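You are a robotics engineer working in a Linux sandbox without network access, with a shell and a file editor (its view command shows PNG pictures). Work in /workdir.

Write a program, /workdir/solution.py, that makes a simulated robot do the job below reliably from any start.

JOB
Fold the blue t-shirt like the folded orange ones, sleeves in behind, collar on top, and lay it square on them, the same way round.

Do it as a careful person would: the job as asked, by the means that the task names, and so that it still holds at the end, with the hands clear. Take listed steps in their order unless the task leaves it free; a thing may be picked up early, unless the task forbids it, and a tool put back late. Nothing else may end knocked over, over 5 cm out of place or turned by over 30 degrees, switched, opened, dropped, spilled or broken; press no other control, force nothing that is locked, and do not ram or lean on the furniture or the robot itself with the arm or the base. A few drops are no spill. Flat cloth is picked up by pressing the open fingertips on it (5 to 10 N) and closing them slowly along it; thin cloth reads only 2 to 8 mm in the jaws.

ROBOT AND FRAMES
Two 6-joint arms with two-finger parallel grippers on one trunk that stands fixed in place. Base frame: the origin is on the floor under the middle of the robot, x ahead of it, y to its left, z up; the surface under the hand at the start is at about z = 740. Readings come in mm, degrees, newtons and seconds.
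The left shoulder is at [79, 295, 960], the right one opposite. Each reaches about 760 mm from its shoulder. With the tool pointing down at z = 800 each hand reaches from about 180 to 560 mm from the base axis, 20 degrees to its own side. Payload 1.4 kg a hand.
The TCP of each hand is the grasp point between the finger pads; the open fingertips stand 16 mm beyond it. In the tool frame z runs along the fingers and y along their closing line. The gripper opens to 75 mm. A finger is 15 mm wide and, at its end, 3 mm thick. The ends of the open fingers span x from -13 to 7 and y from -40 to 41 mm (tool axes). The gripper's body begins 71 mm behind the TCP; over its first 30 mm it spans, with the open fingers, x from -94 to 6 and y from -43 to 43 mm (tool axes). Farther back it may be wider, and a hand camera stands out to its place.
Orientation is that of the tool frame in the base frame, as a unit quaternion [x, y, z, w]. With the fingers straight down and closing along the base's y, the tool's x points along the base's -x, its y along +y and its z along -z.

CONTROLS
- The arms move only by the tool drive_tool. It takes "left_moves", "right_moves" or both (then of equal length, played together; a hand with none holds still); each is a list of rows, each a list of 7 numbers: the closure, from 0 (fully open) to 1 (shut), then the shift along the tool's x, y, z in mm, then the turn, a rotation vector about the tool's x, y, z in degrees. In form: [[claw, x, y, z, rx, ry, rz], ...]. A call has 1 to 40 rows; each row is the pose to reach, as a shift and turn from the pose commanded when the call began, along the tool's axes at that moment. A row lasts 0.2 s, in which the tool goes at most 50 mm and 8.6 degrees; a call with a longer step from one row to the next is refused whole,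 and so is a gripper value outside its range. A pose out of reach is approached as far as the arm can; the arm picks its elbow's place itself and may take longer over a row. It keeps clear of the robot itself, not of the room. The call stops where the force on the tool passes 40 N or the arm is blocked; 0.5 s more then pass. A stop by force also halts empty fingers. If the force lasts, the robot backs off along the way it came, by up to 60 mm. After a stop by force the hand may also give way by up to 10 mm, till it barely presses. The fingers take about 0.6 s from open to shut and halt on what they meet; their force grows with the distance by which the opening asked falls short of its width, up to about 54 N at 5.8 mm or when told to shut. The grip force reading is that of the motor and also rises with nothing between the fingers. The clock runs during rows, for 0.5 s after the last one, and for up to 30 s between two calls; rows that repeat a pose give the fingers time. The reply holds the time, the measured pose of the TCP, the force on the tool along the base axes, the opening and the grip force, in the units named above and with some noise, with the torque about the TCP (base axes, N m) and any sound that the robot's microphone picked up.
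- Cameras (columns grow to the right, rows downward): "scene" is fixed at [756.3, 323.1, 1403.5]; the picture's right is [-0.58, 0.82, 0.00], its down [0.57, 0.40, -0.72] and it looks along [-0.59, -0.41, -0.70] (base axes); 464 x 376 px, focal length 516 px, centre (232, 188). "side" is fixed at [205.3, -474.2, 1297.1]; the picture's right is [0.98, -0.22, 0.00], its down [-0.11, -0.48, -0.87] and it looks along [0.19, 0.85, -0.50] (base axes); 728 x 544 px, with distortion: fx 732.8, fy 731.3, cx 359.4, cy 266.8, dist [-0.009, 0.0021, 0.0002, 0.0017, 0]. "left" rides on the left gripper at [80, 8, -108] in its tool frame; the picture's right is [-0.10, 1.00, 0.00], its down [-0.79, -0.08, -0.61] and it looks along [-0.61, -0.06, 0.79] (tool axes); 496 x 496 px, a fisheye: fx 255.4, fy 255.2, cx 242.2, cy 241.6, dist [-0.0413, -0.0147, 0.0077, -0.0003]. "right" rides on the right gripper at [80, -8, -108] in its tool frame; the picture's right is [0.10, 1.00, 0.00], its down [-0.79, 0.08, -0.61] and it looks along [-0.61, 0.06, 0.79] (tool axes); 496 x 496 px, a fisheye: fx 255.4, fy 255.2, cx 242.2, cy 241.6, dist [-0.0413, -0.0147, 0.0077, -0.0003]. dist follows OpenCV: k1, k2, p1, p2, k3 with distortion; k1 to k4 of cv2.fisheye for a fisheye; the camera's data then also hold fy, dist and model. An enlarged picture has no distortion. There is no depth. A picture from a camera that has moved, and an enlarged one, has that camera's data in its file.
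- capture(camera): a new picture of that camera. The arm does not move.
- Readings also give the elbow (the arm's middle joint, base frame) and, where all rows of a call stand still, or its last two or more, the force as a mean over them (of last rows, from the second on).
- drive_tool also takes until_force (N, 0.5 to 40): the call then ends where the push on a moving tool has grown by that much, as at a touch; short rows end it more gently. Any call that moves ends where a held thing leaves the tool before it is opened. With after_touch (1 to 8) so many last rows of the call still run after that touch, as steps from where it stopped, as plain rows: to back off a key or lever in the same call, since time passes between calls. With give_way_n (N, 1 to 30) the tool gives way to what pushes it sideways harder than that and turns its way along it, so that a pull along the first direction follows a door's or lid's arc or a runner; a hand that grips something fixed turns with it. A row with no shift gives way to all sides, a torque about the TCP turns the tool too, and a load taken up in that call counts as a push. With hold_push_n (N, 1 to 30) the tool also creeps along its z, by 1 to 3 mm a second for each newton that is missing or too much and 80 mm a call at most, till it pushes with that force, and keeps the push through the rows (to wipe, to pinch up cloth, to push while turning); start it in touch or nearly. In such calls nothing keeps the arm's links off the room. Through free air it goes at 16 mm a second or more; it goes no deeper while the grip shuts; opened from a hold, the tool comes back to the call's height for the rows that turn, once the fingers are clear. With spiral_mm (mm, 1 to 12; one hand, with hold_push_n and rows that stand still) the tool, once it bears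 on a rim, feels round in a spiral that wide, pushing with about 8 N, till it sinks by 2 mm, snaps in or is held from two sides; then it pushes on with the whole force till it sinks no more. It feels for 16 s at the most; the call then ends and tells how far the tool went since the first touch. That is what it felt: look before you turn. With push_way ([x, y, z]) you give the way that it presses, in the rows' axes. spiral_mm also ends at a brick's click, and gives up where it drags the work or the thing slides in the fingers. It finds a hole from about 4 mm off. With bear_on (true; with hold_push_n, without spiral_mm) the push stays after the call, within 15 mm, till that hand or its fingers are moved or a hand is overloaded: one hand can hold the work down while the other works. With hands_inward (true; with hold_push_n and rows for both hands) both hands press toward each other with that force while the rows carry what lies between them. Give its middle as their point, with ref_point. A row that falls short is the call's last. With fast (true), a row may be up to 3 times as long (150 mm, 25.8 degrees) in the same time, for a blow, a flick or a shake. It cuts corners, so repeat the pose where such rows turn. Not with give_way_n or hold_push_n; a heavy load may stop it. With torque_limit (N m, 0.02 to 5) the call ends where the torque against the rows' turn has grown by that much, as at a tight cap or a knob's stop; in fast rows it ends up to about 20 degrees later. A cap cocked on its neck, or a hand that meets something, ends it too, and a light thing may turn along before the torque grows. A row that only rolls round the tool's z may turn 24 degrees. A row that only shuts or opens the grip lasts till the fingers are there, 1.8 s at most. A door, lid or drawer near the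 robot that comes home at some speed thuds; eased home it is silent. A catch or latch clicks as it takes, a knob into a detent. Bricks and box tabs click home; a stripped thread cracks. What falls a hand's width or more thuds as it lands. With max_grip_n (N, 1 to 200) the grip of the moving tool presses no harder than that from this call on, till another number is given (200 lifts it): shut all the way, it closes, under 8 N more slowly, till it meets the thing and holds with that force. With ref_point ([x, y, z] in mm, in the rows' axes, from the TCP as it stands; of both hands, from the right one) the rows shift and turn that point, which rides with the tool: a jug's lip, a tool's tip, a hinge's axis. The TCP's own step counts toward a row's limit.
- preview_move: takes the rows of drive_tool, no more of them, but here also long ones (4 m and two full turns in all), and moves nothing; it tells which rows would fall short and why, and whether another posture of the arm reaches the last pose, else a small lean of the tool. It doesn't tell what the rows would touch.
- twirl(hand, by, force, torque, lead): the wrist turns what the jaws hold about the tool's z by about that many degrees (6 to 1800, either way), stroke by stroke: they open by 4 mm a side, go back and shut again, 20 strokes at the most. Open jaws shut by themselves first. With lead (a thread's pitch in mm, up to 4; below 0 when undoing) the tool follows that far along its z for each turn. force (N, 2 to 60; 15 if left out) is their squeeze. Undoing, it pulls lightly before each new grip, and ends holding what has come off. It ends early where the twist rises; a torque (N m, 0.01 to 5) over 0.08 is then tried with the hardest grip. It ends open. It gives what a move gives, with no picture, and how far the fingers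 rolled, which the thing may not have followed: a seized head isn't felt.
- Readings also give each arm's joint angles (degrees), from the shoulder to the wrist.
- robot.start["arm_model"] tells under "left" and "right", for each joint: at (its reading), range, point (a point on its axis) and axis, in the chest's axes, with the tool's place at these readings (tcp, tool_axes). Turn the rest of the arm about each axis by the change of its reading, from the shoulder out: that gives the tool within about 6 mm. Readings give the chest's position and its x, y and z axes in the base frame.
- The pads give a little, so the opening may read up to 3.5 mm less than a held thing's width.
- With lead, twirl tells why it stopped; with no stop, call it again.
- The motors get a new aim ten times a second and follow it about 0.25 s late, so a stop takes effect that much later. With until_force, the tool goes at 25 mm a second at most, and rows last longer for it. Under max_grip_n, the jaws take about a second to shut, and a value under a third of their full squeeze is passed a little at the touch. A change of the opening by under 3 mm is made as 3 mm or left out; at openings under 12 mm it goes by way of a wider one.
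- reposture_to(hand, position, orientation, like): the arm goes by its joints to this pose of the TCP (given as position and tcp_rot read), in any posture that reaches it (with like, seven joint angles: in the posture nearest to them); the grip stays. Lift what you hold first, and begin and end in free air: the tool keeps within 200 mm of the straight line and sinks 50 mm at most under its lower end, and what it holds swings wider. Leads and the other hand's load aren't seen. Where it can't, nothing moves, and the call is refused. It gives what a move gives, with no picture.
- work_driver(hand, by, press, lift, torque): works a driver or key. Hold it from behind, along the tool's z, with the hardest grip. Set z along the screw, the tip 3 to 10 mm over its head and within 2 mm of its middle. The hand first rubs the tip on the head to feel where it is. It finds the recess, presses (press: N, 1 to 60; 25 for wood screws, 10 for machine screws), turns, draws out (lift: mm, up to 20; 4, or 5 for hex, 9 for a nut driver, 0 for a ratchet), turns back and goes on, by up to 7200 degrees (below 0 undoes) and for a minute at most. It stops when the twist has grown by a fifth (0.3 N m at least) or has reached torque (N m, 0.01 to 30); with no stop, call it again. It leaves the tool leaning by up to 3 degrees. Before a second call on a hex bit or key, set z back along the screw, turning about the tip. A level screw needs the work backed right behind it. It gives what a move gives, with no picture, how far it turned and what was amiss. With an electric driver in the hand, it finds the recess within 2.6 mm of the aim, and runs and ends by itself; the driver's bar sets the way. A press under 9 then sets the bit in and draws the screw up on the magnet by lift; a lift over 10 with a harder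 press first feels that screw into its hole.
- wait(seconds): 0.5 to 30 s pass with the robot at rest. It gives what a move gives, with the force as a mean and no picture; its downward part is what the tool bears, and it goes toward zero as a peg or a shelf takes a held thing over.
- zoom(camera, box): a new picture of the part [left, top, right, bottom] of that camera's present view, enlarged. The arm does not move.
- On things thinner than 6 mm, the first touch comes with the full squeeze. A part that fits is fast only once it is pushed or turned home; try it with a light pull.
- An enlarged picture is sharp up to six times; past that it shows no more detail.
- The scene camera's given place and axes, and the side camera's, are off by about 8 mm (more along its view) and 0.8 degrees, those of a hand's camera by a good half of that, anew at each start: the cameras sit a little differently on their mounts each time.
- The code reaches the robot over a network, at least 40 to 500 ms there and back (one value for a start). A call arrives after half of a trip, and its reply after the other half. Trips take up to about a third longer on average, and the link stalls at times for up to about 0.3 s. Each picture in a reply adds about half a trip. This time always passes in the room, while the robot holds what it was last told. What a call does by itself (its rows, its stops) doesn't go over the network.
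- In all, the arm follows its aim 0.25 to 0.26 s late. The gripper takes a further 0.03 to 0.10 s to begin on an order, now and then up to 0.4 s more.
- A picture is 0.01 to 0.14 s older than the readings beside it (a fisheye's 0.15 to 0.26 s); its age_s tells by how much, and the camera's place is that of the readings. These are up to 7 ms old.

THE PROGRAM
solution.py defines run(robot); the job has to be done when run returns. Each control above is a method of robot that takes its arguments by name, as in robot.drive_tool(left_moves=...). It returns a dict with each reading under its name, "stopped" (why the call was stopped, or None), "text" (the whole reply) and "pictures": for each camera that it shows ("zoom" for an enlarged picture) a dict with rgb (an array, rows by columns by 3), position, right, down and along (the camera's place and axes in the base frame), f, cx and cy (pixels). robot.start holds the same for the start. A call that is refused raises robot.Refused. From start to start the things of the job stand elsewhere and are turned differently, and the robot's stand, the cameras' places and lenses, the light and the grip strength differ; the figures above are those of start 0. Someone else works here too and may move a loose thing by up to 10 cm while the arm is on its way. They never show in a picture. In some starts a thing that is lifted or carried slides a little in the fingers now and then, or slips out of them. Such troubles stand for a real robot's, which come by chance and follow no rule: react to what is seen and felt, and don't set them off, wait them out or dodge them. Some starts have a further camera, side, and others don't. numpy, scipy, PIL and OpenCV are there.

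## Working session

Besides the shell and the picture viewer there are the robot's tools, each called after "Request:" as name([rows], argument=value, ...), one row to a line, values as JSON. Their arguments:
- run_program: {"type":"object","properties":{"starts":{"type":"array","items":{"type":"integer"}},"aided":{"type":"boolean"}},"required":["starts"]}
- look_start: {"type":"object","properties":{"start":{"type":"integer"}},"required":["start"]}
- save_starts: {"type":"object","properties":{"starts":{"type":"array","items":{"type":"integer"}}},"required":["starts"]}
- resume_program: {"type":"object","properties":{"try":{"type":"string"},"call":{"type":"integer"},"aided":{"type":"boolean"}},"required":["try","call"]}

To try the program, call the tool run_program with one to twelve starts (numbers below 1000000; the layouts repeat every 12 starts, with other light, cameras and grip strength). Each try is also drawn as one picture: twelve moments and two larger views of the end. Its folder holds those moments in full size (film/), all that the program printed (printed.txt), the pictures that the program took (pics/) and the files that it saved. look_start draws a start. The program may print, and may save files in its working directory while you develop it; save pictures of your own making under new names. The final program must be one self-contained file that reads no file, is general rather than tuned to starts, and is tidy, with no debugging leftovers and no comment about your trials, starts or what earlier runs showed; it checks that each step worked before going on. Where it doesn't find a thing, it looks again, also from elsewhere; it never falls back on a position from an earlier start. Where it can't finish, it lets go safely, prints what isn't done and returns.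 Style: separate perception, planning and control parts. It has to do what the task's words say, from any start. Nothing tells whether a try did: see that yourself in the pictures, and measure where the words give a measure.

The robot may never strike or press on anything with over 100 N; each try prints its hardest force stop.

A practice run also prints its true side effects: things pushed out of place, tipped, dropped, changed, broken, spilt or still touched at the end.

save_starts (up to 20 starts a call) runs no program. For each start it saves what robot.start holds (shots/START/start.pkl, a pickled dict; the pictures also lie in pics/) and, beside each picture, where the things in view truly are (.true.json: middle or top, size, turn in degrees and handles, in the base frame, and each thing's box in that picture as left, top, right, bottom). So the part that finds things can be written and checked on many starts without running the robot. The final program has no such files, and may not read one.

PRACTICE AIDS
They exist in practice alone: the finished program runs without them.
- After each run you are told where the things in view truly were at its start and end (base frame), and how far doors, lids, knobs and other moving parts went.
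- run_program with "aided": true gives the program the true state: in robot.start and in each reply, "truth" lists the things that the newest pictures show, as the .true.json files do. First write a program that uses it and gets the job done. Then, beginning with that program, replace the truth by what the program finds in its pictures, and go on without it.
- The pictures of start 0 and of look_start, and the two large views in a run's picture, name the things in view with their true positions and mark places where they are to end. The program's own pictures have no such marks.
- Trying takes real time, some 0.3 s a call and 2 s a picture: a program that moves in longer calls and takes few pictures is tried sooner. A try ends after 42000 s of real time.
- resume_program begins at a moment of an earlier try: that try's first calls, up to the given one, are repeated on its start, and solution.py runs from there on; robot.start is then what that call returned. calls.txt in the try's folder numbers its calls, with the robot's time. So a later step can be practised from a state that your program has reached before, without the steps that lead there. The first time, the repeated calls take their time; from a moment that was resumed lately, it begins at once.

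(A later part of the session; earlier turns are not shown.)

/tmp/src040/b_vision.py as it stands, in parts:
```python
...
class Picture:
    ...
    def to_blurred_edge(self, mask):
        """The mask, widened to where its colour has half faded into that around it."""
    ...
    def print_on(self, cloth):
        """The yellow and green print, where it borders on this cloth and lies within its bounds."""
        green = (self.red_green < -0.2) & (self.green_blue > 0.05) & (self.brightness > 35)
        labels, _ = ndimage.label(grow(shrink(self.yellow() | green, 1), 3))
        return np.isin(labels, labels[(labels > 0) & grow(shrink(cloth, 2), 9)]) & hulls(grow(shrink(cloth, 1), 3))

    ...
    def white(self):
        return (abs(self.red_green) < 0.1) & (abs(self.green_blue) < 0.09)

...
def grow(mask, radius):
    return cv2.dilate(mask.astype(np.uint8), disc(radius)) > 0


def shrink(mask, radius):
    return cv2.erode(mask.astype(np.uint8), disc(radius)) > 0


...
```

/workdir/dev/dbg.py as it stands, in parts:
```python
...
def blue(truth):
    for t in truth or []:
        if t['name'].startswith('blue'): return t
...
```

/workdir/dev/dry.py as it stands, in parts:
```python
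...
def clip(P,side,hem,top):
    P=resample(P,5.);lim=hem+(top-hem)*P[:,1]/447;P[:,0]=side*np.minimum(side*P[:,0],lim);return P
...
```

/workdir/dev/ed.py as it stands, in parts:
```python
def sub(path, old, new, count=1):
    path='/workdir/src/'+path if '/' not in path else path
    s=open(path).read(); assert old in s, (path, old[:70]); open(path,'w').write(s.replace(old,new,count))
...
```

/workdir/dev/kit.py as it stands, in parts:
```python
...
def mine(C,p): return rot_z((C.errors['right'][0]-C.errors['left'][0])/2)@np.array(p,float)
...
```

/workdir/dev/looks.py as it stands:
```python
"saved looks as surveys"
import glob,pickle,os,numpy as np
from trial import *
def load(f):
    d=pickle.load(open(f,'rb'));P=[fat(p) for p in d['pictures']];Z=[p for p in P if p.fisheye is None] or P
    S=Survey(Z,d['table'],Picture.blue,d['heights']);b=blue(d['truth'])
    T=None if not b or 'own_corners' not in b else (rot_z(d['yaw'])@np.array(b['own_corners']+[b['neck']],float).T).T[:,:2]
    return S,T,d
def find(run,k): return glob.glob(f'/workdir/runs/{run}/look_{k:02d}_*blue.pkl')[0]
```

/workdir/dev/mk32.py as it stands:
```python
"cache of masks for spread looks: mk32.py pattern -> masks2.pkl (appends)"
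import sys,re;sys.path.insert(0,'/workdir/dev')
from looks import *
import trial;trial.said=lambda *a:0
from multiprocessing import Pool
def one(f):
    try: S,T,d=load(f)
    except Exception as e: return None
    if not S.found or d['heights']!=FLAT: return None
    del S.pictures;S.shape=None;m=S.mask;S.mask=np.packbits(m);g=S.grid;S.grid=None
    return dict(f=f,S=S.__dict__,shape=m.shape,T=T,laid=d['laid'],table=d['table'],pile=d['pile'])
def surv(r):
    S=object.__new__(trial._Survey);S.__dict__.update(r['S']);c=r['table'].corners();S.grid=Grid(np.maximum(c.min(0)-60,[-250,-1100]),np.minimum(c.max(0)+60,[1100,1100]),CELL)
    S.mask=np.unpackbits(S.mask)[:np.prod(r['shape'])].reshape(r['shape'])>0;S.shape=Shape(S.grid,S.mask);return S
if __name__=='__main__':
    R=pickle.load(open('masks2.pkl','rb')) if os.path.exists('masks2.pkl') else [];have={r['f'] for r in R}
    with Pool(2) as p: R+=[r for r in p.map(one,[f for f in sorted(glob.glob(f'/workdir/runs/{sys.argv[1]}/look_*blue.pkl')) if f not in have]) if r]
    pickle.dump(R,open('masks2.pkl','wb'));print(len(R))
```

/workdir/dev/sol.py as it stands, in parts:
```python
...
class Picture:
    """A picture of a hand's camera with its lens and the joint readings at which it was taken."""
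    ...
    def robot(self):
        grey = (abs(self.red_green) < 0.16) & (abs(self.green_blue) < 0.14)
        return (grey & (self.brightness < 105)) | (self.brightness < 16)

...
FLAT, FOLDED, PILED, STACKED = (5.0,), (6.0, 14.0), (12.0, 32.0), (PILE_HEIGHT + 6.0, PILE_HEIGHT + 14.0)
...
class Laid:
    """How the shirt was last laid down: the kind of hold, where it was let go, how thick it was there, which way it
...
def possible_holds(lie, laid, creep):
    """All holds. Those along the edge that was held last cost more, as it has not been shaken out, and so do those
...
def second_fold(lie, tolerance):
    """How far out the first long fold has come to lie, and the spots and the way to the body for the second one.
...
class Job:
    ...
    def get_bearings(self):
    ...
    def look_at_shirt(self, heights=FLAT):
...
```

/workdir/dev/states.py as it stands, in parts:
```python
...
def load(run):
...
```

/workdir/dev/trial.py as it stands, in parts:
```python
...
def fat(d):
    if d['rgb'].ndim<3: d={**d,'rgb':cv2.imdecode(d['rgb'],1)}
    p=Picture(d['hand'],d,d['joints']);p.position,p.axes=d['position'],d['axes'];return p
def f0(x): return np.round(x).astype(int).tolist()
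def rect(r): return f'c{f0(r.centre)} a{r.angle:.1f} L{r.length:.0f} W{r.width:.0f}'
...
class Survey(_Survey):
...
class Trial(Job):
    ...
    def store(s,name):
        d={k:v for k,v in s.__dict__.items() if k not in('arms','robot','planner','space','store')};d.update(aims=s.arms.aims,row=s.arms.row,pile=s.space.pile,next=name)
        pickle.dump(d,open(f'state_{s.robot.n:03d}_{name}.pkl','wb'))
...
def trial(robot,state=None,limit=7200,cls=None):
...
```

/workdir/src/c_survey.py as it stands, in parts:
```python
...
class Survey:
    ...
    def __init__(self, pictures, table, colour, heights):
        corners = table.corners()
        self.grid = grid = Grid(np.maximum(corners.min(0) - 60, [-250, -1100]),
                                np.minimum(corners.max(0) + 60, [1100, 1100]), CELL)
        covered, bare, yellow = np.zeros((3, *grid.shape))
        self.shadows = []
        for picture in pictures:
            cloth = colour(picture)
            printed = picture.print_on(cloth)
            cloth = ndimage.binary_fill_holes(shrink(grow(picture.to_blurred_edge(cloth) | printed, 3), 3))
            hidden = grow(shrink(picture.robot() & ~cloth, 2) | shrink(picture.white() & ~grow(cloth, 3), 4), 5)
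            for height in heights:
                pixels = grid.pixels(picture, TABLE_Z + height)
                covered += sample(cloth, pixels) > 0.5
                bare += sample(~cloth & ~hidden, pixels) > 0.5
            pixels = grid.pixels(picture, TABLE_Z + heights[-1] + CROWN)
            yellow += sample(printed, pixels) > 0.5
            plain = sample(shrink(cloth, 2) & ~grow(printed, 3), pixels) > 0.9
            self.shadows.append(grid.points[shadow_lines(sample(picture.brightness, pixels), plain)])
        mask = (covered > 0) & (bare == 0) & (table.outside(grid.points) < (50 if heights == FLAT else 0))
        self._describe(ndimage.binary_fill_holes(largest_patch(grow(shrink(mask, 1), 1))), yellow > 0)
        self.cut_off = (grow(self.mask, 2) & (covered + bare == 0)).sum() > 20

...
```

```bash
cd /workdir/dev; cat gal2.py hemf.py rp.py | head -80; cat geo.py | head -20; ls *.pkl | head -30
```

```text
"gallery of cached masks (masks2.pkl) with fit and chosen holds: gal2.py size cols pattern..."
import sys,re;sys.path.insert(0,'/workdir/dev')
from mk32 import *
def draw(r):
    S=surv(r);L=Lie(S,r['laid']);k=size/760;im=np.full((size,size,3),255,np.uint8)
    Q=lambda P:np.round(size/2-k*(np.asarray(P)-S.centre)[...,::-1]).astype(np.int32)
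    cv2.fillPoly(im,[Q(S.outline)],(240,200,160));cv2.polylines(im,[Q(L.spread.on_table(SHIRT))],True,(0,0,255) if L.known else (190,190,190),1)
    if S.print_centre is not None: cv2.circle(im,tuple(Q(S.print_centre).tolist()),int(k*np.sqrt(S.print_area/3.14))+1,(0,220,255),-1)
    if r['T'] is not None:
        for p,n in zip(r['T'],'HhsSN'): cv2.putText(im,n,tuple((Q(p)+[-4,4]).tolist()),0,.4,(0,0,0),1)
    H=sorted(possible_holds(L,r['laid']),key=lambda h:h.cost)
    if H: cv2.line(im,*map(tuple,Q(H[0].spots).tolist()),(0,150,0),2)
    t=re.search(r'(\d+)_start(\d+)/look_(\d+)',r['f']).groups();l=r['laid']
    cv2.putText(im,f'{t[1]}.{t[2]} {L.spread.score:.0f} '+(f'{H[0].kind[:3]} {H[0].cost:.1f}' if H else ''),(2,12),0,.42,(0,0,0),1)
    if l: cv2.putText(im,f'g{norm(l.ends[0]-l.ends[1]):.0f} {l.thicknesses[0]:.1f} {l.thicknesses[1]:.1f} a{S.area/1000:.0f}',(2,size-5),0,.4,(0,0,0),1)
    im[-1]=0;im[:,-1]=0;return im
if __name__=='__main__':
    size,cols=map(int,sys.argv[1:3]);R=[r for r in pickle.load(open('/workdir/dev/masks2.pkl','rb')) if any(re.search(p,r['f']) for p in sys.argv[3:])]
    with Pool(2) as p: I=p.map(draw,R)
    while len(I)%cols: I.append(0*I[0])
    cv2.imwrite('/tmp/m.png',np.vstack([np.hstack(I[i:i+cols]) for i in range(0,len(I),cols)]));print(len(R))
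"features of corner pairs vs truth"
from mk32 import *
def feats(r):
    if r['T'] is None: return []
    S=surv(r);C=S.corners();O=S.outline;n=len(O);idx=[int(norm(O-c.tip).argmin()) for c in C];out=[];T=np.array(r['T'])[:,:2]
    for a,b in itertools.permutations(range(len(C)),2):
        i,j=idx[a],idx[b];seg=np.roll(O,-i,0)[:(j-i)%n+1];d=norm(O[j]-O[i])
        if not 230<d<400 or len(seg)*4>1.35*d: continue
        w=unit(O[j]-O[i]);dev=(seg-O[i])@left_of(w)
        fl=[wrap(bearing(O[(i-25)%n]-O[i])-bearing(w)),wrap(bearing(-w)-bearing(O[(j+25)%n]-O[j]))]
        D=norm(O[[i,j]][:,None]-T[:2]);e=min(max(D[0,0],D[1,1]),max(D[0,1],D[1,0]))
        l=r['laid'];dep=l.depth(O[[i,j]]) if l else np.array([200,200])
        pr=(S.print_centre-O[i])@left_of(w) if S.print_area>300 else -1
        out.append((re.search(r'(\d+_start\d+/look_\d+)',r['f']).group(1),e,d,dev.min(),dev.max(),*sorted(fl),*sorted([C[a].sharpness,C[b].sharpness]),*sorted(dep),pr,S.area/1000,((O-O[i])@left_of(w)).max(),np.std(dev[4:-4]-np.polyval(np.polyfit(np.arange(len(dev)-8),dev[4:-4],2),np.arange(len(dev)-8)))))
    return out
if __name__=='__main__':
    R=pickle.load(open('masks2.pkl','rb'))
    with Pool(2) as p: F=sum(p.map(feats,R),[])
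    pickle.dump(F,open('/tmp/hemf.pkl','wb'));X=np.array([f[1:] for f in F]);pos=X[:,0]<45;print(len(X),pos.sum())
    for k,nm in enumerate('e d devmin devmax flmin flmax shmin shmax depmin depmax print area reach rough'.split()): print(f'{nm:7}',np.percentile(X[pos,k],[3,10,25,50,75,90,97]),np.percentile(X[X[:,0]>90,k],[3,10,25,50,75,90,97]))
"replay a spreading step offline: rp.py run_dir look_no"
import sys;sys.path.insert(0,'/workdir/dev')
from fake import *
import trial,glob
from trial import *
sys.modules['trial'].said=lambda *a:print('  ',*a)
class Replay(Job):
    def __init__(s,run,look):
        f=glob.glob(f'/workdir/runs/{run}/look_{look:02d}*')[0];s.L=L=pickle.load(open(f,'rb'))
        st=[x for x in sorted(glob.glob(f'/workdir/runs/{run}/state_*')) if int(x.split('state_')[1][:3])<L['call']][-1];d=pickle.load(open(st,'rb'))
        s.fake=F=Fake(0);F.verbose=False;F.p=dict(zip(HANDS,d['aims']));F.start.update(F.reply());super().__init__(F)
        s.calibration=s.arms.calibration=s.space.calibration=d['calibration'];s.space.pile=d['pile'];s.arms.row=d['row'];s.pile_home=d.get('pile_home') or d['pile'];s.planner=Planner(s.space,s.pile_home);s.laid=L['laid'];s.whereabouts=d['whereabouts']
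        if s.laid and (not hasattr(s.laid,'kind') or os.environ.get('KIND')): s.laid.kind=os.environ.get('KIND','outline')
    def look_at_shirt(s,heights=FLAT):
        with s.arms.route() as r: r.move({h:survey_pose(h,s.whereabouts) for h in HANDS},QUICK)
        return sol.Survey([fat(p) for p in s.L['pictures']],s.L['table'],Picture.blue,heights)
    def pinch(s,poses,*a): print('   pinch',*[f0(p) for p in poses.values()]);super().pinch(poses,*a)
    def pull_taut(s,span,height): return span.gap+20
    def look_at_pile(s,p): pass
    def shove(s,t): print('   shove',t.pusher,rect(t.end));super().shove(t)
if __name__=='__main__':
    J=Replay(sys.argv[1],int(sys.argv[2]));t=time.time();print(getattr(J,(sys.argv[3:]or['spread'])[0])().__name__,round(time.time()-t),'s')
"geometry of layouts: reach of both arms on the table"
import sys;sys.path.insert(0,'/workdir/dev')
from looks import *
import trial;trial.said=lambda *a:0
ST={4:'032_start40/state_032_spread',5:'032_start41/state_028_spread',8:'018_start32/state_028_spread'}
def planner(state):
    d=pickle.load(open(f'/workdir/runs/{state}.pkl','rb'));sp=Space(d['calibration'],replace(d['pile'],length=244,width=215));return Planner(sp,sp.pile),d
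class Map:
    def __init__(s,P,k=.5):
        s.k=k;g=Grid((-150,-800),(850,800),1/k);pts=g.points.reshape(-1,2);im=np.full((len(pts),3),255,np.uint8);on=P.table.outside(pts)<0;im[on]=(215,230,235)
        for c,h in zip((0,2),HANDS):
            r=P.reach(h,0);o=outward(h,pts);im[(r.cost(pts,o)<.8)&on,c]-=50;im[(r.cost(pts,o+90,o-90)<.8)&on,c]-=50
        im[(pts[:,0]<163)&(abs(pts[:,1])<437)]=150
        s.im=im.reshape(*g.shape,3).transpose(1,0,2)[::-1,::-1].copy()
        for x in range(0,801,100): s.poly([(x,-800),(x,800)],(200,200,200));s.text((x,790),x)
        for y in range(-800,801,100): s.poly([(-150,y),(850,y)],(200,200,200));s.text((-140,y),y)
        s.box(P.space.pile,(0,128,255))
    def Q(s,p): p=np.asarray(p,float)[...,:2];return np.round(np.stack([800-p[...,1],850-p[...,0]],-1)*s.k).astype(np.int32)
    def poly(s,p,c,w=1): cv2.polylines(s.im,[s.Q(p)],True,c,w)
    def text(s,p,t,c=(0,0,0)): cv2.putText(s.im,str(t),tuple(s.Q(p).tolist()),0,.4,c,1)
cal_0.pkl
cal_1.pkl
cal_2.pkl
cal_3.pkl
cal_4.pkl
cal_5.pkl
cal_6.pkl
cal_7.pkl
cal_edges.pkl
keep.pkl
keepfit.pkl
masks.pkl
masks2.pkl
```

```bash
cd /workdir/dev; export OMP_NUM_THREADS=1; sed -i "s/possible_holds(L,r\['laid'\])/possible_holds(L,r['laid'],FOLD_CREEP)/" gal2.py; cat > fuzz.py <<'EOF'
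from mk32 import *
import traceback
def one(r):
    try:
        S=surv(r);l=r['laid']
        if l: l=Laid(getattr(l,'kind','outline'),l.ends,l.thicknesses,l.trail)
        L=Lie(S,l);H=possible_holds(L,l,FOLD_CREEP);sol.print=lambda *a:0;second_fold(L,1.)
        assert all(np.isfinite(h.cost) for h in H)
        return min(H,key=lambda h:h.cost).kind if H else 'none'
    except Exception: return traceback.format_exc(limit=-1)
if __name__=='__main__':
    import collections
    R=pickle.load(open('masks2.pkl','rb'))[::2]
    with Pool(2) as p: print(collections.Counter(p.map(one,R)))
EOF
sed -i '1a import sol' fuzz.py; time python3 fuzz.py; ls ../runs/040_start88 ../runs/040_start88/pics | head -50; grep -n "cut True" ../runs/040_start84/log.txt | cut -c1-120
```

```text
Counter({'outline': 128, 'fold': 60, 'hem': 56, 'seam': 37})
../runs/040_start88:
calls.pkl
calls.txt
done.txt
film
film.png
log.txt
look_01_start_orange.pkl
look_02_start_orange.pkl
look_03_start_orange.pkl
pics
printed.txt
solution.py
top_01_start_orange.png
top_02_start_orange.png
top_03_start_orange.png

../runs/040_start88/pics:
000_left.json
000_left.png
000_right.json
000_right.png
000_scene.json
000_scene.png
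000_side.json
000_side.png
003_left.json
003_left.png
004_right.json
004_right.png
008_left.json
008_left.png
009_right.json
009_right.png
012_left.json
012_left.png
013_right.json
013_right.png
017_left.json
017_left.png
018_right.json
018_right.png
021_left.json
021_left.png
022_right.json
022_right.png
026_left.json
026_left.png
027_right.json
027_right.png
51:>> LOOK 03_spread_blue area 97931 print 4693 cut True centre [403, 94] {'top_z': 796.0, 'lies_open': 0.56}
73:>> LOOK 05_spread_blue area 113837 print 0 cut True centre [425, 48] {'top_z': 782.0, 'lies_open': 0.63}
95:>> LOOK 07_spread_blue area 98643 print 1906 cut True centre [354, 55] {'top_z': 784.0, 'lies_open': 0.55}
151:>> LOOK 11_spread_blue area 113493 print 0 cut True centre [439, 84] {'top_z': 782.0, 'lies_open': 0.63}
157:>> LOOK 12_spread_blue area 113912 print 0 cut True centre [437, 85] {'top_z': 782.0, 'lies_open': 0.63}
163:>> LOOK 13_spread_blue area 113993 print 0 cut True centre [437, 85] {'top_z': 782.0, 'lies_open': 0.63}
181:>> LOOK 14_spread_blue area 128106 print 5668 cut True centre [450, 132] {'top_z': 776.0, 'lies_open': 0.72}
325:>> LOOK 27_spread_blue area 27512 print 1600 cut True centre [398, 40] {'top_z': 820.0, 'lies_open': 0.16}
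347:>> LOOK 29_spread_blue area 37362 print 7175 cut True centre [365, 316] {'top_z': 835.0, 'lies_open': 0.22}
353:>> LOOK 30_spread_blue area 37606 print 7175 cut True centre [366, 315] {'top_z': 835.0, 'lies_open': 0.22}
359:>> LOOK 31_spread_blue area 37081 print 7131 cut True centre [364, 315] {'top_z': 835.0, 'lies_open': 0.22}
392:>> LOOK 33_spread_blue area 41743 print 0 cut True centre [301, 151] {'top_z': 801.0, 'lies_open': 0.24}
398:>> LOOK 34_spread_blue area 42306 print 0 cut True centre [300, 151] {'top_z': 801.0, 'lies_open': 0.24}
404:>> LOOK 35_spread_blue area 41318 print 0 cut True centre [301, 153] {'top_z': 801.0, 'lies_open': 0.24}
421:>> LOOK 36_spread_blue area 50493 print 0 cut True centre [328, 140] {'top_z': 799.0, 'lies_open': 0.3}
427:>> LOOK 37_spread_blue area 51493 print 0 cut True centre [327, 142] {'top_z': 799.0, 'lies_open': 0.3}
433:>> LOOK 38_spread_blue area 50468 print 0 cut True centre [328, 141] {'top_z': 799.0, 'lies_open': 0.3}
450:>> LOOK 39_spread_blue area 99112 print 0 cut True centre [416, 95] {'top_z': 794.0, 'lies_open': 0.57}
456:>> LOOK 40_spread_blue area 98700 print 0 cut True centre [417, 95] {'top_z': 794.0, 'lies_open': 0.57}
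480:>> LOOK 42_spread_blue area 65331 print 3375 cut True centre [352, 193] {'top_z': 782.0, 'lies_open': 0.39}
486:>> LOOK 43_spread_blue area 66375 print 3368 cut True centre [349, 196] {'top_z': 782.0, 'lies_open': 0.39}
492:>> LOOK 44_spread_blue area 64725 print 3200 cut True centre [350, 195] {'top_z': 782.0, 'lies_open': 0.39}
509:>> LOOK 45_spread_blue area 94943 print 900 cut True centre [362, 164] {'top_z': 786.0, 'lies_open': 0.55}
515:>> LOOK 46_spread_blue area 95556 print 893 cut True centre [363, 164] {'top_z': 786.0, 'lies_open': 0.55}
521:>> LOOK 47_spread_blue area 95325 print 925 cut True centre [362, 165] {'top_z': 786.0, 'lies_open': 0.55}
557:>> LOOK 49_spread_blue area 83000 print 4831 cut True centre [377, 177] {'top_z': 785.0, 'lies_open': 0.48}
563:>> LOOK 50_spread_blue area 83562 print 4987 cut True centre [379, 174] {'top_z': 785.0, 'lies_open': 0.48}
605:>> LOOK 53_spread_blue area 94056 print 587 cut True centre [367, 168] {'top_z': 780.0, 'lies_open': 0.54}
611:>> LOOK 54_spread_blue area 94375 print 475 cut True centre [367, 170] {'top_z': 780.0, 'lies_open': 0.54}
635:>> LOOK 56_spread_blue area 63150 print 0 cut True centre [378, 169] {'top_z': 785.0, 'lies_open': 0.38}
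real	0m36.629s
user	1m10.314s
sys	0m1.090s
```

```bash
cd /workdir/dev; export OMP_NUM_THREADS=1; cat > /tmp/t.py <<'EOF'
import sys;sys.path.insert(0,'/workdir/dev')
from looks import *
import trial;trial.said=lambda *a:0
for n in (3,5,11,27,33,42,53):
    L=pickle.load(open(glob.glob(f'/workdir/runs/040_start84/look_{n:02d}*')[0],'rb'))
    S=sol.Survey([fat(p) for p in L['pictures']],L['table'],Picture.blue,FLAT);print(n,S.area,S.cut_off)
EOF
python3 /tmp/t.py; cat dbg.py; cat > bear.py <<'EOF'
"only the first looks"
from trial import *
class Bear(Trial):
    def do(s):
        s.get_bearings();S=s.look_at_shirt();o=[t for t in s.robot.start['truth'] if 'orange' in t['name']];b=blue(s.robot.start['truth'])
        s.store('spread');print('pile',rect(s.space.pile),'truth',[(f0(mine(s.calibration,t['centre']))[:2],t.get('yaw')) for t in o][-1:],'blue',f0(S.centre),S.area,S.cut_off,f0(mine(s.calibration,b['centre']))[:2],'looks',s.k)
def go(robot): trial(robot,cls=Bear)
EOF
cat > /workdir/solution.py <<'EOF'
import sys; sys.path.insert(0,'/workdir/dev')
def run(robot):
    import bear; bear.go(robot)
EOF
```

```text
3 98281.25 True
5 114031.25 True
11 113750.0 True
27 28125.0 True
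33 42043.75 True
42 66350.0 True
53 94093.75 False
"""development wrapper: logs every call and saves pictures"""
import sys,os,time,pickle,traceback
sys.path.insert(0,'/workdir/dev')
import numpy as np
np.set_printoptions(precision=1,suppress=True,linewidth=200)
LOG=None
def log(*a):
    global LOG
    if LOG is None: LOG=open('log.txt','a')
    print(*a,file=LOG,flush=True)
def start_no(): return int(os.getcwd().split('start')[-1].split('_')[0])
def blue(truth):
    for t in truth or []:
        if t['name'].startswith('blue'): return t
class Spy:
    def __init__(s,robot):
        s.r=robot;s.start=robot.start;s.Refused=robot.Refused;s.n=0;s.last=robot.start;s.truth=robot.start.get('truth');s.t0=time.time();s.tag='';s.seen=[]
    def __getattr__(s,name):
        def call(**kw):
            t=time.time();r=getattr(s.r,name)(**kw);s.n+=1
            if name=='preview_move':
                if 'every row' not in r['text']: log('PREVIEW',r['text'])
                return r
            s.seen=r.get('truth') or s.seen
            if blue(r.get('truth')): s.truth=r['truth']
            if name in('capture','zoom'):
                log(f"#{s.n} {name} {kw['camera']} real={time.time()-t:.0f}")
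            else:
                if 'time_s' in r: s.last=r
                pickle.dump((s.n,name,kw,{k:v for k,v in r.items() if k!='pictures'}),open('calls.pkl','ab'))
                n=max([len(v) for k,v in kw.items() if k.endswith('_moves')]+[0])
                log(f"#{s.n} {name} t={r.get('time_s')} real={time.time()-t:.0f}/{time.time()-s.t0:.0f} rows={n}",{k:v for k,v in kw.items() if not k.endswith('_moves')} or '',
                    *[f"{h[0].upper()} {np.round(r[h+'_position']).astype(int).tolist()} F{np.round(r[h+'_force']).astype(int).tolist()} w{r[h+'_grip_width']}" for h in('left','right') if h+'_position' in r],r.get('stopped') or '')
                extra=[l for l in r['text'].split('\n') if l and not l.startswith(('left_','right_','time_s','chest','left joints','right joints','truth'))]
                if extra: log('    TEXT',' | '.join(extra)[:400])
            return r
        return call
def draw(S,name,marks=(),polys=(),half=380):
    """top view mosaic: robot at the bottom, its left on the left"""
    import cv2,sol
    c=S.centre if S.found else np.array([450,50.]);g=sol.Grid(c-half,c+half,1.5);best=np.full(g.shape,-1e9);im=np.zeros((*g.shape,3),np.float32)
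    for p in S.pictures:
        px=g.pixels(p,sol.CLOTH_Z);ok=sol.sample(~sol.grow(sol.shrink(p.robot(),2),4),px)>.9
        w=np.where(ok,-sol.norm(g.points-p.position[:2])*(1 if p.fisheye is not None else .5),-1e8);u=w>best;im[u]=sol.sample(p.rgb,px)[u];best[u]=w[u]
    im=np.clip(im*1.25,0,255).astype(np.uint8)[...,::-1].copy()
    T=lambda P:(g.shape[0]-1-g.to_cells(P)[...,::-1]).astype(np.int32)
    im=im.transpose(1,0,2)[::-1,::-1].copy()
    if S.found: cv2.polylines(im,[T(S.outline)],True,(255,255,255),1)
    for P in polys: cv2.polylines(im,[T(np.asarray(P))],True,(0,0,255),1)
    for p,t,col in marks:
        q=tuple(map(int,T(np.asarray(p)[:2])));cv2.circle(im,q,4,col,-1);cv2.putText(im,t,(q[0]+5,q[1]-3),0,.5,col,1)
    if name: cv2.imwrite(name,im)
    return im
```

```bash
cd /workdir/dev; export OMP_NUM_THREADS=1; cat > /tmp/t.py <<'EOF'
import sys;sys.path.insert(0,'/workdir/dev')
from looks import *
import trial;trial.said=lambda *a:0
out=[]
for n in (5,27):
    L=pickle.load(open(glob.glob(f'/workdir/runs/040_start84/look_{n:02d}*')[0],'rb'))
    for picture in [fat(p) for p in L['pictures']]:
        cloth = picture.blue();printed = picture.print_on(cloth)
        cloth = ndimage.binary_fill_holes(shrink(grow(picture.to_blurred_edge(cloth) | printed, 3), 3))
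        a=shrink(picture.robot() & ~cloth, 2);b=shrink(picture.white() & ~grow(cloth, 3), 4)
        im=np.clip(picture.rgb,0,255).astype(np.uint8)[...,::-1].copy();im[a]=(im[a]//2+np.array([0,0,127],np.uint8));im[b]=(im[b]//2+np.array([0,127,0],np.uint8));out.append(cv2.resize(im,(400,400)))
cv2.imwrite('/tmp/m.png',np.hstack(out))
EOF
python3 /tmp/t.py; sed -n 1,135p ../src/b_vision.py
```

```text
# ======================================================================================
# Perception: cameras, colours and the calibration of the arms on the table's edges
# ======================================================================================

class Picture:
    """A picture of a hand's camera with its lens and the joint readings at which it was taken."""

    def __init__(self, hand, data, joints):
        self.hand, self.joints = hand, joints
        self.rgb = np.asarray(data["rgb"])
        self.centre = np.array([data["cx"], data["cy"]])
        self.focal = np.array([data["f"], data.get("fy", data["f"])])
        self.fisheye = np.asarray(data["dist"]) if data.get("model") == "fisheye" else None
        self.position = self.axes = None
        self.colour = cv2.GaussianBlur(self.rgb.astype(np.float32), (0, 0), 0.8) + 2.0
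        logs = np.log(self.colour)
        self.red_green = logs[..., 0] - logs[..., 1]
        self.green_blue = logs[..., 1] - logs[..., 2]
        self.brightness = self.colour.mean(2)

    def _stretch(self, angle):
        return 1 + sum(k * angle ** (2 * i + 2) for i, k in enumerate(self.fisheye))

    def camera_rays(self, pixels):
        xy = (np.asarray(pixels, float) + 0.5 - self.centre) / self.focal
        if self.fisheye is None:
            return unit(np.concatenate([xy, np.ones_like(xy[..., :1])], -1))
        radius = angle = norm(xy)[..., None]
        for _ in range(6):
            angle = radius / self._stretch(angle)
        return np.concatenate([unit(xy) * np.sin(angle), np.cos(angle)], -1)

    def rays(self, pixels):
        return self.camera_rays(pixels) @ self.axes.T

    def project(self, points):
        """Pixels of these points; far outside the picture for points behind the lens."""
        local = (np.asarray(points, float) - self.position) @ self.axes
        angle = np.minimum(np.arctan2(norm(local[..., :2]), local[..., 2]), 1.4)[..., None]
        radius = np.tan(angle) if self.fisheye is None else angle * self._stretch(angle)
        return unit(local[..., :2]) * radius * self.focal + self.centre - 0.5

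    def on_plane(self, pixels, z):
        rays = self.rays(pixels)
        reach = (z - self.position[2]) / np.minimum(rays[..., 2:], -1e-3)
        return (self.position + rays * reach)[..., :2]

    def box_around(self, points, margin=14):
        """The square part of the picture that shows these points."""
        pixels, size = self.project(points), min(self.rgb.shape[:2]) - 1
        low, high = pixels.min(0) - margin, pixels.max(0) + margin
        half = np.clip((high - low).max(), 90, size) / 2
        middle = np.clip((low + high) / 2, half, size - half)
        return [int(v) for v in (*(middle - half), *(middle + half))]

    def blue(self):
        return (self.red_green + self.green_blue < -0.42) & (self.red_green < -0.2)

    def orange(self):
        return (self.red_green > 0.3) & (self.green_blue < 0.7) & (self.brightness > 25)

    def yellow(self):
        return (self.green_blue > 0.75) & (self.red_green > -0.05) & (self.red_green < 0.45)

    def to_blurred_edge(self, mask):
        """The mask, widened to where its colour has half faded into that around it."""
        inside, around = shrink(mask, 3), grow(mask, 9) & ~grow(mask, 5)
        if not inside.any() or not around.any():
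            return mask
        tint = self.colour[..., 2] - self.colour[..., 0]
        own, other = np.median(tint[inside]), np.median(tint[around])
        return mask | (grow(hulls(mask), 4) & (abs(tint - own) < abs(tint - other)))

    def print_on(self, cloth):
        """The yellow and green print, where it borders on this cloth and lies within its bounds."""
        green = (self.red_green < -0.2) & (self.green_blue > 0.05) & (self.brightness > 35)
        labels, _ = ndimage.label(grow(shrink(self.yellow() | green, 1), 3))
        return np.isin(labels, labels[(labels > 0) & grow(shrink(cloth, 2), 9)]) & hulls(grow(shrink(cloth, 1), 3))

    def robot(self):
        grey = (abs(self.red_green) < 0.16) & (abs(self.green_blue) < 0.14)
        return (grey & (self.brightness < 105)) | (self.brightness < 16)

    def white(self):
        return (abs(self.red_green) < 0.1) & (abs(self.green_blue) < 0.09)

    def table(self):
        """The largest smooth patch of the table's colour."""
        beige = ((self.green_blue > 0.13) & (self.green_blue < 0.5) & (self.red_green > -0.08)
                 & (self.red_green < 0.22) & (self.brightness > 85))
        core = largest_patch(shrink(beige, 4))
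        if core.sum() < 1500:
            return np.zeros_like(core)
        logs = np.log(self.colour)
        slope = np.sqrt((cv2.Sobel(logs, -1, 1, 0) ** 2 + cv2.Sobel(logs, -1, 0, 1) ** 2).sum(2)) / 8
        alike = ((abs(self.red_green - np.median(self.red_green[core])) < 0.07)
                 & (abs(self.green_blue - np.median(self.green_blue[core])) < 0.11)
                 & (self.brightness > 0.6 * np.median(self.brightness[core])) & (slope < 0.035))
        return largest_patch(grow(shrink(alike, 2), 2))


def disc(radius):
    return cv2.getStructuringElement(cv2.MORPH_ELLIPSE, (2 * radius + 1, 2 * radius + 1))


def grow(mask, radius):
    return cv2.dilate(mask.astype(np.uint8), disc(radius)) > 0


def shrink(mask, radius):
    return cv2.erode(mask.astype(np.uint8), disc(radius)) > 0


def largest_patch(mask):
    count, labels, stats, _ = cv2.connectedComponentsWithStats(mask.astype(np.uint8), connectivity=4)
    if count < 2:
        return np.zeros(mask.shape, bool)
    return labels == 1 + np.argmax(stats[1:, cv2.CC_STAT_AREA])


def hulls(mask):
    """The mask with each patch filled out to its convex hull."""
    image = mask.astype(np.uint8)
    for contour in cv2.findContours(image.copy(), cv2.RETR_EXTERNAL, cv2.CHAIN_APPROX_SIMPLE)[0]:
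        cv2.fillConvexPoly(image, cv2.convexHull(contour), 1)
    return image > 0


def outer_contour(mask):
    """The longest outer contour of a mask as (column, row) pairs; empty if there is none."""
    contours, _ = cv2.findContours(mask.astype(np.uint8), cv2.RETR_EXTERNAL, cv2.CHAIN_APPROX_NONE)
    return max(contours, key=len)[:, 0].astype(float) if contours else np.zeros((0, 2))
```

View /tmp/m.png

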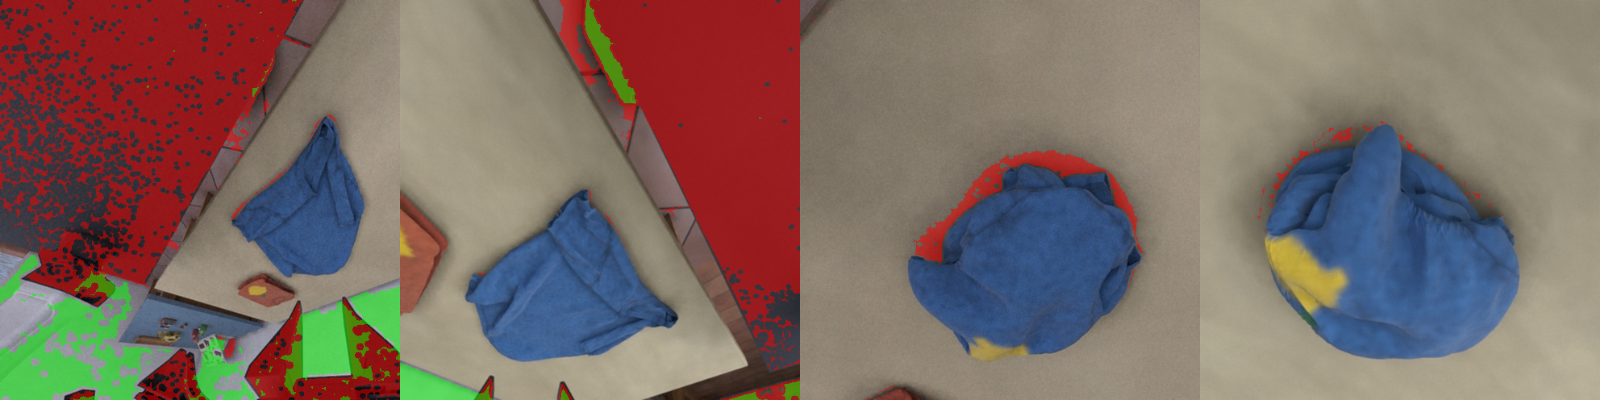

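```bash
cd /workdir/dev; export OMP_NUM_THREADS=1; cat > /tmp/e.py <<'EOF'
from ed import *
sub('c_survey.py','hidden = grow(shrink(picture.robot() & ~cloth, 2) | shrink(picture.white() & ~grow(cloth, 3), 4), 5)','hidden = from_border(grow(shrink(picture.robot() & ~cloth, 2) | shrink(picture.white() & ~grow(cloth, 3), 4), 5))')
sub('b_vision.py','def hulls(','''def from_border(mask):
    """The patches of the mask that reach in from its border."""
    return ~ndimage.binary_fill_holes(~mask)


def hulls(''')
EOF
PYTHONPATH=. python3 /tmp/e.py && python3 build.py; cat > /tmp/t.py <<'EOF'
import sys;sys.path.insert(0,'/workdir/dev')
from looks import *
import trial;trial.said=lambda *a:0
for n in (3,5,11,27,33,42,53):
    L=pickle.load(open(glob.glob(f'/workdir/runs/040_start84/look_{n:02d}*')[0],'rb'))
    S=sol.Survey([fat(p) for p in L['pictures']],L['table'],Picture.blue,FLAT);print(n,S.area,S.cut_off)
EOF
python3 /tmp/t.py
```

```text
3 97162.5 False
5 112650.0 False
11 112825.0 False
27 24550.0 False
33 41350.0 False
42 64787.5 False
53 93650.0 False
```

Request:
run_program(starts=[88,96,97,98,99,100,101,102,104,112,113,116], aided=true)

```text
start 88: the program ran to its end; ended at 36 s after 34 calls; force stops 0; side effects: none; picture: runs/041_start88/film.png
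truly, at the start (base frame, mm): blue t-shirt middle [459.0, -356.0, 766.0], its own corners (two of the hem, then the upper outer ends) [[419.0, -313.0, 746.0], [472.0, -321.0, 742.0], [431.0, -377.0, 741.0], [596.0, -305.0, 747.0]], the middle of its top edge [509.0, -381.0, 742.0], 20% lying open; folded orange t-shirt middle [141.0, -578.0, 771.0], turned -158.0 degrees; folded orange t-shirt middle [146.0, -572.0, 750.0], turned -161.0 degrees
truly, at the end (base frame, mm): blue t-shirt middle [459.0, -356.0, 766.0], its own corners (two of the hem, then the upper outer ends) [[419.0, -313.0, 746.0], [472.0, -321.0, 742.0], [431.0, -377.0, 741.0], [596.0, -305.0, 747.0]], the middle of its top edge [509.0, -381.0, 742.0], 20% lying open; folded orange t-shirt middle [141.0, -578.0, 771.0], turned -158.0 degrees
pile c[111, -582] a-67.5 L255 W224 truth [([138, -574], -161.0)] blue [449, -363] 34118.75 False [454, -362] looks 2
0 steps ['>> DONE the blue shirt is not folded False\n']

start 96: the program ran to its end; ended at 42 s after 34 calls; force stops 0; side effects: none; picture: runs/041_start96/film.png
truly, at the start (base frame, mm): blue t-shirt middle [490.0, 77.0, 766.0], its own corners (two of the hem, then the upper outer ends) [[435.0, 53.0, 746.0], [461.0, 100.0, 742.0], [500.0, 44.0, 741.0], [487.0, 223.0, 747.0]], the middle of its top edge [529.0, 116.0, 742.0], 20% lying open; folded orange t-shirt middle [559.0, -316.0, 771.0], turned -92.0 degrees; folded orange t-shirt middle [557.0, -315.0, 750.0], turned -95.0 degrees
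truly, at the end (base frame, mm): blue t-shirt middle [490.0, 77.0, 766.0], its own corners (two of the hem, then the upper outer ends) [[435.0, 53.0, 746.0], [461.0, 100.0, 742.0], [500.0, 44.0, 741.0], [487.0, 223.0, 747.0]], the middle of its top edge [529.0, 116.0, 742.0], 20% lying open
pile c[536, -317] a-1.7 L242 W212 truth [([554, -321], -95.0)] blue [478, 83] 34143.75 False [491, 72] looks 2
0 steps ['>> DONE the blue shirt is not folded False\n']

start 97: the program ran to its end; ended at 30 s after 34 calls; force stops 0; side effects: none; picture: runs/041_start97/film.png
truly, at the start (base frame, mm): blue t-shirt middle [498.0, 130.0, 766.0], its own corners (two of the hem, then the upper outer ends) [[442.0, 109.0, 746.0], [471.0, 155.0, 742.0], [507.0, 96.0, 741.0], [503.0, 276.0, 747.0]], the middle of its top edge [540.0, 166.0, 742.0], 20% lying open; folded orange t-shirt middle [451.0, -377.0, 771.0], turned -80.0 degrees; folded orange t-shirt middle [451.0, -367.0, 750.0], turned -83.0 degrees
truly, at the end (base frame, mm): blue t-shirt middle [498.0, 130.0, 766.0], its own corners (two of the hem, then the upper outer ends) [[442.0, 109.0, 746.0], [471.0, 155.0, 742.0], [507.0, 96.0, 741.0], [503.0, 276.0, 747.0]], the middle of its top edge [540.0, 166.0, 742.0], 20% lying open
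pile c[429, -380] a10.1 L245 W219 truth [([448, -371], -83.0)] blue [491, 140] 37025.0 False [499, 126] looks 2
0 steps ['>> DONE the blue shirt is not folded False\n']

start 98: the program ran to its end; ended at 38 s after 34 calls; force stops 0; side effects: none; picture: runs/041_start98/film.png
truly, at the start (base frame, mm): blue t-shirt middle [445.0, -49.0, 766.0], its own corners (two of the hem, then the upper outer ends) [[386.0, -50.0, 746.0], [428.0, -17.0, 742.0], [442.0, -84.0, 741.0], [498.0, 87.0, 747.0]], the middle of its top edge [497.0, -29.0, 742.0], 20% lying open; folded orange t-shirt middle [494.0, -412.0, 771.0], turned -107.0 degrees; folded orange t-shirt middle [492.0, -409.0, 750.0], turned -110.0 degrees
truly, at the end (base frame, mm): blue t-shirt middle [445.0, -49.0, 766.0], its own corners (two of the hem, then the upper outer ends) [[386.0, -50.0, 746.0], [428.0, -17.0, 742.0], [442.0, -84.0, 741.0], [498.0, 87.0, 747.0]], the middle of its top edge [497.0, -29.0, 742.0], 20% lying open
pile c[486, -413] a-15.6 L243 W213 truth [([492, -409], -110.0)] blue [450, -42] 35318.75 False [445, -49] looks 2
0 steps ['>> DONE the blue shirt is not folded False\n']

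start 99: the program ran to its end; ended at 27 s after 34 calls; force stops 0; side effects: none; picture: runs/041_start99/film.png
truly, at the start (base frame, mm): blue t-shirt middle [553.0, 35.0, 766.0], its own corners (two of the hem, then the upper outer ends) [[507.0, -4.0, 746.0], [518.0, 49.0, 742.0], [572.0, 6.0, 741.0], [508.0, 174.0, 747.0]], the middle of its top edge [580.0, 83.0, 742.0], 20% lying open; folded orange t-shirt middle [443.0, -320.0, 771.0], turned -93.0 degrees; folded orange t-shirt middle [441.0, -320.0, 750.0], turned -96.0 degrees
truly, at the end (base frame, mm): blue t-shirt middle [553.0, 35.0, 766.0], its own corners (two of the hem, then the upper outer ends) [[507.0, -4.0, 746.0], [518.0, 49.0, 742.0], [572.0, 6.0, 741.0], [508.0, 174.0, 747.0]], the middle of its top edge [580.0, 83.0, 742.0], 20% lying open; folded orange t-shirt middle [443.0, -320.0, 771.0], turned -93.0 degrees; folded orange t-shirt middle [441.0, -320.0, 750.0], turned -96.0 degrees
pile c[421, -336] a-3.9 L247 W217 truth [([430, -335], -96.0)] blue [553, 22] 39250.0 False [554, 17] looks 2
0 steps ['>> DONE the blue shirt is not folded False\n']

start 100: the program ran to its end; ended at 34 s after 34 calls; force stops 0; side effects: none; picture: runs/041_start100/film.png
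truly, at the start (base frame, mm): blue t-shirt middle [459.0, -356.0, 766.0], its own corners (two of the hem, then the upper outer ends) [[419.0, -313.0, 746.0], [472.0, -321.0, 742.0], [431.0, -377.0, 741.0], [596.0, -305.0, 747.0]], the middle of its top edge [509.0, -381.0, 742.0], 20% lying open; folded orange t-shirt middle [141.0, -578.0, 771.0], turned -158.0 degrees; folded orange t-shirt middle [146.0, -572.0, 750.0], turned -161.0 degrees
truly, at the end (base frame, mm): blue t-shirt middle [459.0, -356.0, 766.0], its own corners (two of the hem, then the upper outer ends) [[419.0, -313.0, 746.0], [472.0, -321.0, 742.0], [431.0, -377.0, 741.0], [596.0, -305.0, 747.0]], the middle of its top edge [509.0, -381.0, 742.0], 20% lying open; folded orange t-shirt middle [141.0, -578.0, 771.0], turned -158.0 degrees
pile c[113, -589] a-67.0 L253 W222 truth [([138, -574], -161.0)] blue [456, -362] 34406.25 False [454, -362] looks 2
0 steps ['>> DONE the blue shirt is not folded False\n']

start 101: the program ran to its end; ended at 31 s after 34 calls; force stops 0; side effects: none; picture: runs/041_start101/film.png
truly, at the start (base frame, mm): blue t-shirt middle [392.0, 265.0, 766.0], its own corners (two of the hem, then the upper outer ends) [[383.0, 206.0, 746.0], [357.0, 253.0, 742.0], [425.0, 256.0, 741.0], [266.0, 339.0, 747.0]], the middle of its top edge [380.0, 319.0, 742.0], 20% lying open; folded orange t-shirt middle [611.0, 74.0, 771.0], turned -58.0 degrees; folded orange t-shirt middle [609.0, 73.0, 750.0], turned -61.0 degrees
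truly, at the end (base frame, mm): blue t-shirt middle [392.0, 265.0, 766.0], its own corners (two of the hem, then the upper outer ends) [[383.0, 206.0, 746.0], [357.0, 253.0, 742.0], [425.0, 256.0, 741.0], [266.0, 339.0, 747.0]], the middle of its top edge [380.0, 319.0, 742.0], 20% lying open
pile c[601, 68] a30.9 L242 W220 truth [([609, 69], -61.0)] blue [396, 267] 36531.25 False [394, 262] looks 2
0 steps ['>> DONE the blue shirt is not folded False\n']

start 102: the program ran to its end; ended at 23 s after 34 calls; force stops 0; side effects: none; picture: runs/041_start102/film.png
truly, at the start (base frame, mm): blue t-shirt middle [551.0, -87.0, 766.0], its own corners (two of the hem, then the upper outer ends) [[498.0, -113.0, 746.0], [521.0, -65.0, 742.0], [563.0, -120.0, 741.0], [541.0, 59.0, 747.0]], the middle of its top edge [589.0, -46.0, 742.0], 20% lying open; folded orange t-shirt middle [536.0, -462.0, 771.0], turned -105.0 degrees; folded orange t-shirt middle [534.0, -460.0, 750.0], turned -108.0 degrees
truly, at the end (base frame, mm): blue t-shirt middle [551.0, -87.0, 766.0], its own corners (two of the hem, then the upper outer ends) [[498.0, -113.0, 746.0], [521.0, -65.0, 742.0], [563.0, -120.0, 741.0], [541.0, 59.0, 747.0]], the middle of its top edge [589.0, -46.0, 742.0], 20% lying open
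pile c[527, -457] a-14.2 L242 W214 truth [([537, -457], -108.0)] blue [555, -82] 39062.5 False [552, -84] looks 2
0 steps ['>> DONE the blue shirt is not folded False\n']

start 104: the program ran to its end; ended at 27 s after 40 calls; force stops 0; side effects: none; picture: runs/041_start104/film.png
truly, at the start (base frame, mm): blue t-shirt middle [281.0, -335.0, 766.0], its own corners (two of the hem, then the upper outer ends) [[235.0, -296.0, 746.0], [289.0, -298.0, 742.0], [256.0, -359.0, 741.0], [410.0, -266.0, 747.0]], the middle of its top edge [333.0, -352.0, 742.0], 20% lying open
truly, at the end (base frame, mm): blue t-shirt middle [281.0, -335.0, 766.0], its own corners (two of the hem, then the upper outer ends) [[235.0, -296.0, 746.0], [289.0, -298.0, 742.0], [256.0, -359.0, 741.0], [410.0, -266.0, 747.0]], the middle of its top edge [333.0, -352.0, 742.0], 20% lying open; folded orange t-shirt middle [109.0, -698.0, 771.0], turned -122.0 degrees
pile c[103, -693] a-30.9 L247 W227 truth [] blue [287, -331] 32562.5 False [278, -338] looks 3
0 steps ['>> DONE the blue shirt is not folded False\n']

start 112: the program ran to its end; ended at 26 s after 34 calls; force stops 0; side effects: none; picture: runs/041_start112/film.png
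truly, at the start (base frame, mm): blue t-shirt middle [459.0, -356.0, 766.0], its own corners (two of the hem, then the upper outer ends) [[419.0, -313.0, 746.0], [472.0, -321.0, 742.0], [431.0, -377.0, 741.0], [596.0, -305.0, 747.0]], the middle of its top edge [509.0, -381.0, 742.0], 20% lying open; folded orange t-shirt middle [141.0, -578.0, 771.0], turned -158.0 degrees; folded orange t-shirt middle [146.0, -572.0, 750.0], turned -161.0 degrees
truly, at the end (base frame, mm): blue t-shirt middle [459.0, -356.0, 766.0], its own corners (two of the hem, then the upper outer ends) [[419.0, -313.0, 746.0], [472.0, -321.0, 742.0], [431.0, -377.0, 741.0], [596.0, -305.0, 747.0]], the middle of its top edge [509.0, -381.0, 742.0], 20% lying open; folded orange t-shirt middle [141.0, -578.0, 771.0], turned -158.0 degrees
pile c[113, -584] a-67.4 L254 W222 truth [([138, -574], -161.0)] blue [450, -362] 34550.0 False [454, -362] looks 2
0 steps ['>> DONE the blue shirt is not folded False\n']

start 113: the program ran to its end; ended at 36 s after 34 calls; force stops 0; side effects: none; picture: runs/041_start113/film.png
truly, at the start (base frame, mm): blue t-shirt middle [392.0, 265.0, 766.0], its own corners (two of the hem, then the upper outer ends) [[383.0, 206.0, 746.0], [357.0, 253.0, 742.0], [425.0, 256.0, 741.0], [266.0, 339.0, 747.0]], the middle of its top edge [380.0, 319.0, 742.0], 20% lying open; folded orange t-shirt middle [611.0, 74.0, 771.0], turned -58.0 degrees; folded orange t-shirt middle [609.0, 73.0, 750.0], turned -61.0 degrees
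truly, at the end (base frame, mm): blue t-shirt middle [392.0, 265.0, 766.0], its own corners (two of the hem, then the upper outer ends) [[383.0, 206.0, 746.0], [357.0, 253.0, 742.0], [425.0, 256.0, 741.0], [266.0, 339.0, 747.0]], the middle of its top edge [380.0, 319.0, 742.0], 20% lying open
pile c[604, 77] a31.6 L243 W222 truth [([609, 77], -61.0)] blue [390, 275] 34956.25 False [390, 267] looks 2
0 steps ['>> DONE the blue shirt is not folded False\n']

start 116: the program ran to its end; ended at 34 s after 40 calls; force stops 0; side effects: none; picture: runs/041_start116/film.png
truly, at the start (base frame, mm): blue t-shirt middle [281.0, -335.0, 766.0], its own corners (two of the hem, then the upper outer ends) [[235.0, -296.0, 746.0], [289.0, -298.0, 742.0], [256.0, -359.0, 741.0], [410.0, -266.0, 747.0]], the middle of its top edge [333.0, -352.0, 742.0], 20% lying open
truly, at the end (base frame, mm): blue t-shirt middle [281.0, -335.0, 766.0], its own corners (two of the hem, then the upper outer ends) [[235.0, -296.0, 746.0], [289.0, -298.0, 742.0], [256.0, -359.0, 741.0], [410.0, -266.0, 747.0]], the middle of its top edge [333.0, -352.0, 742.0], 20% lying open; folded orange t-shirt middle [109.0, -698.0, 771.0], turned -122.0 degrees
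pile c[104, -691] a-31.1 L247 W226 truth [] blue [285, -328] 32912.5 False [277, -338] looks 3
0 steps ['>> DONE the blue shirt is not folded False\n']
```

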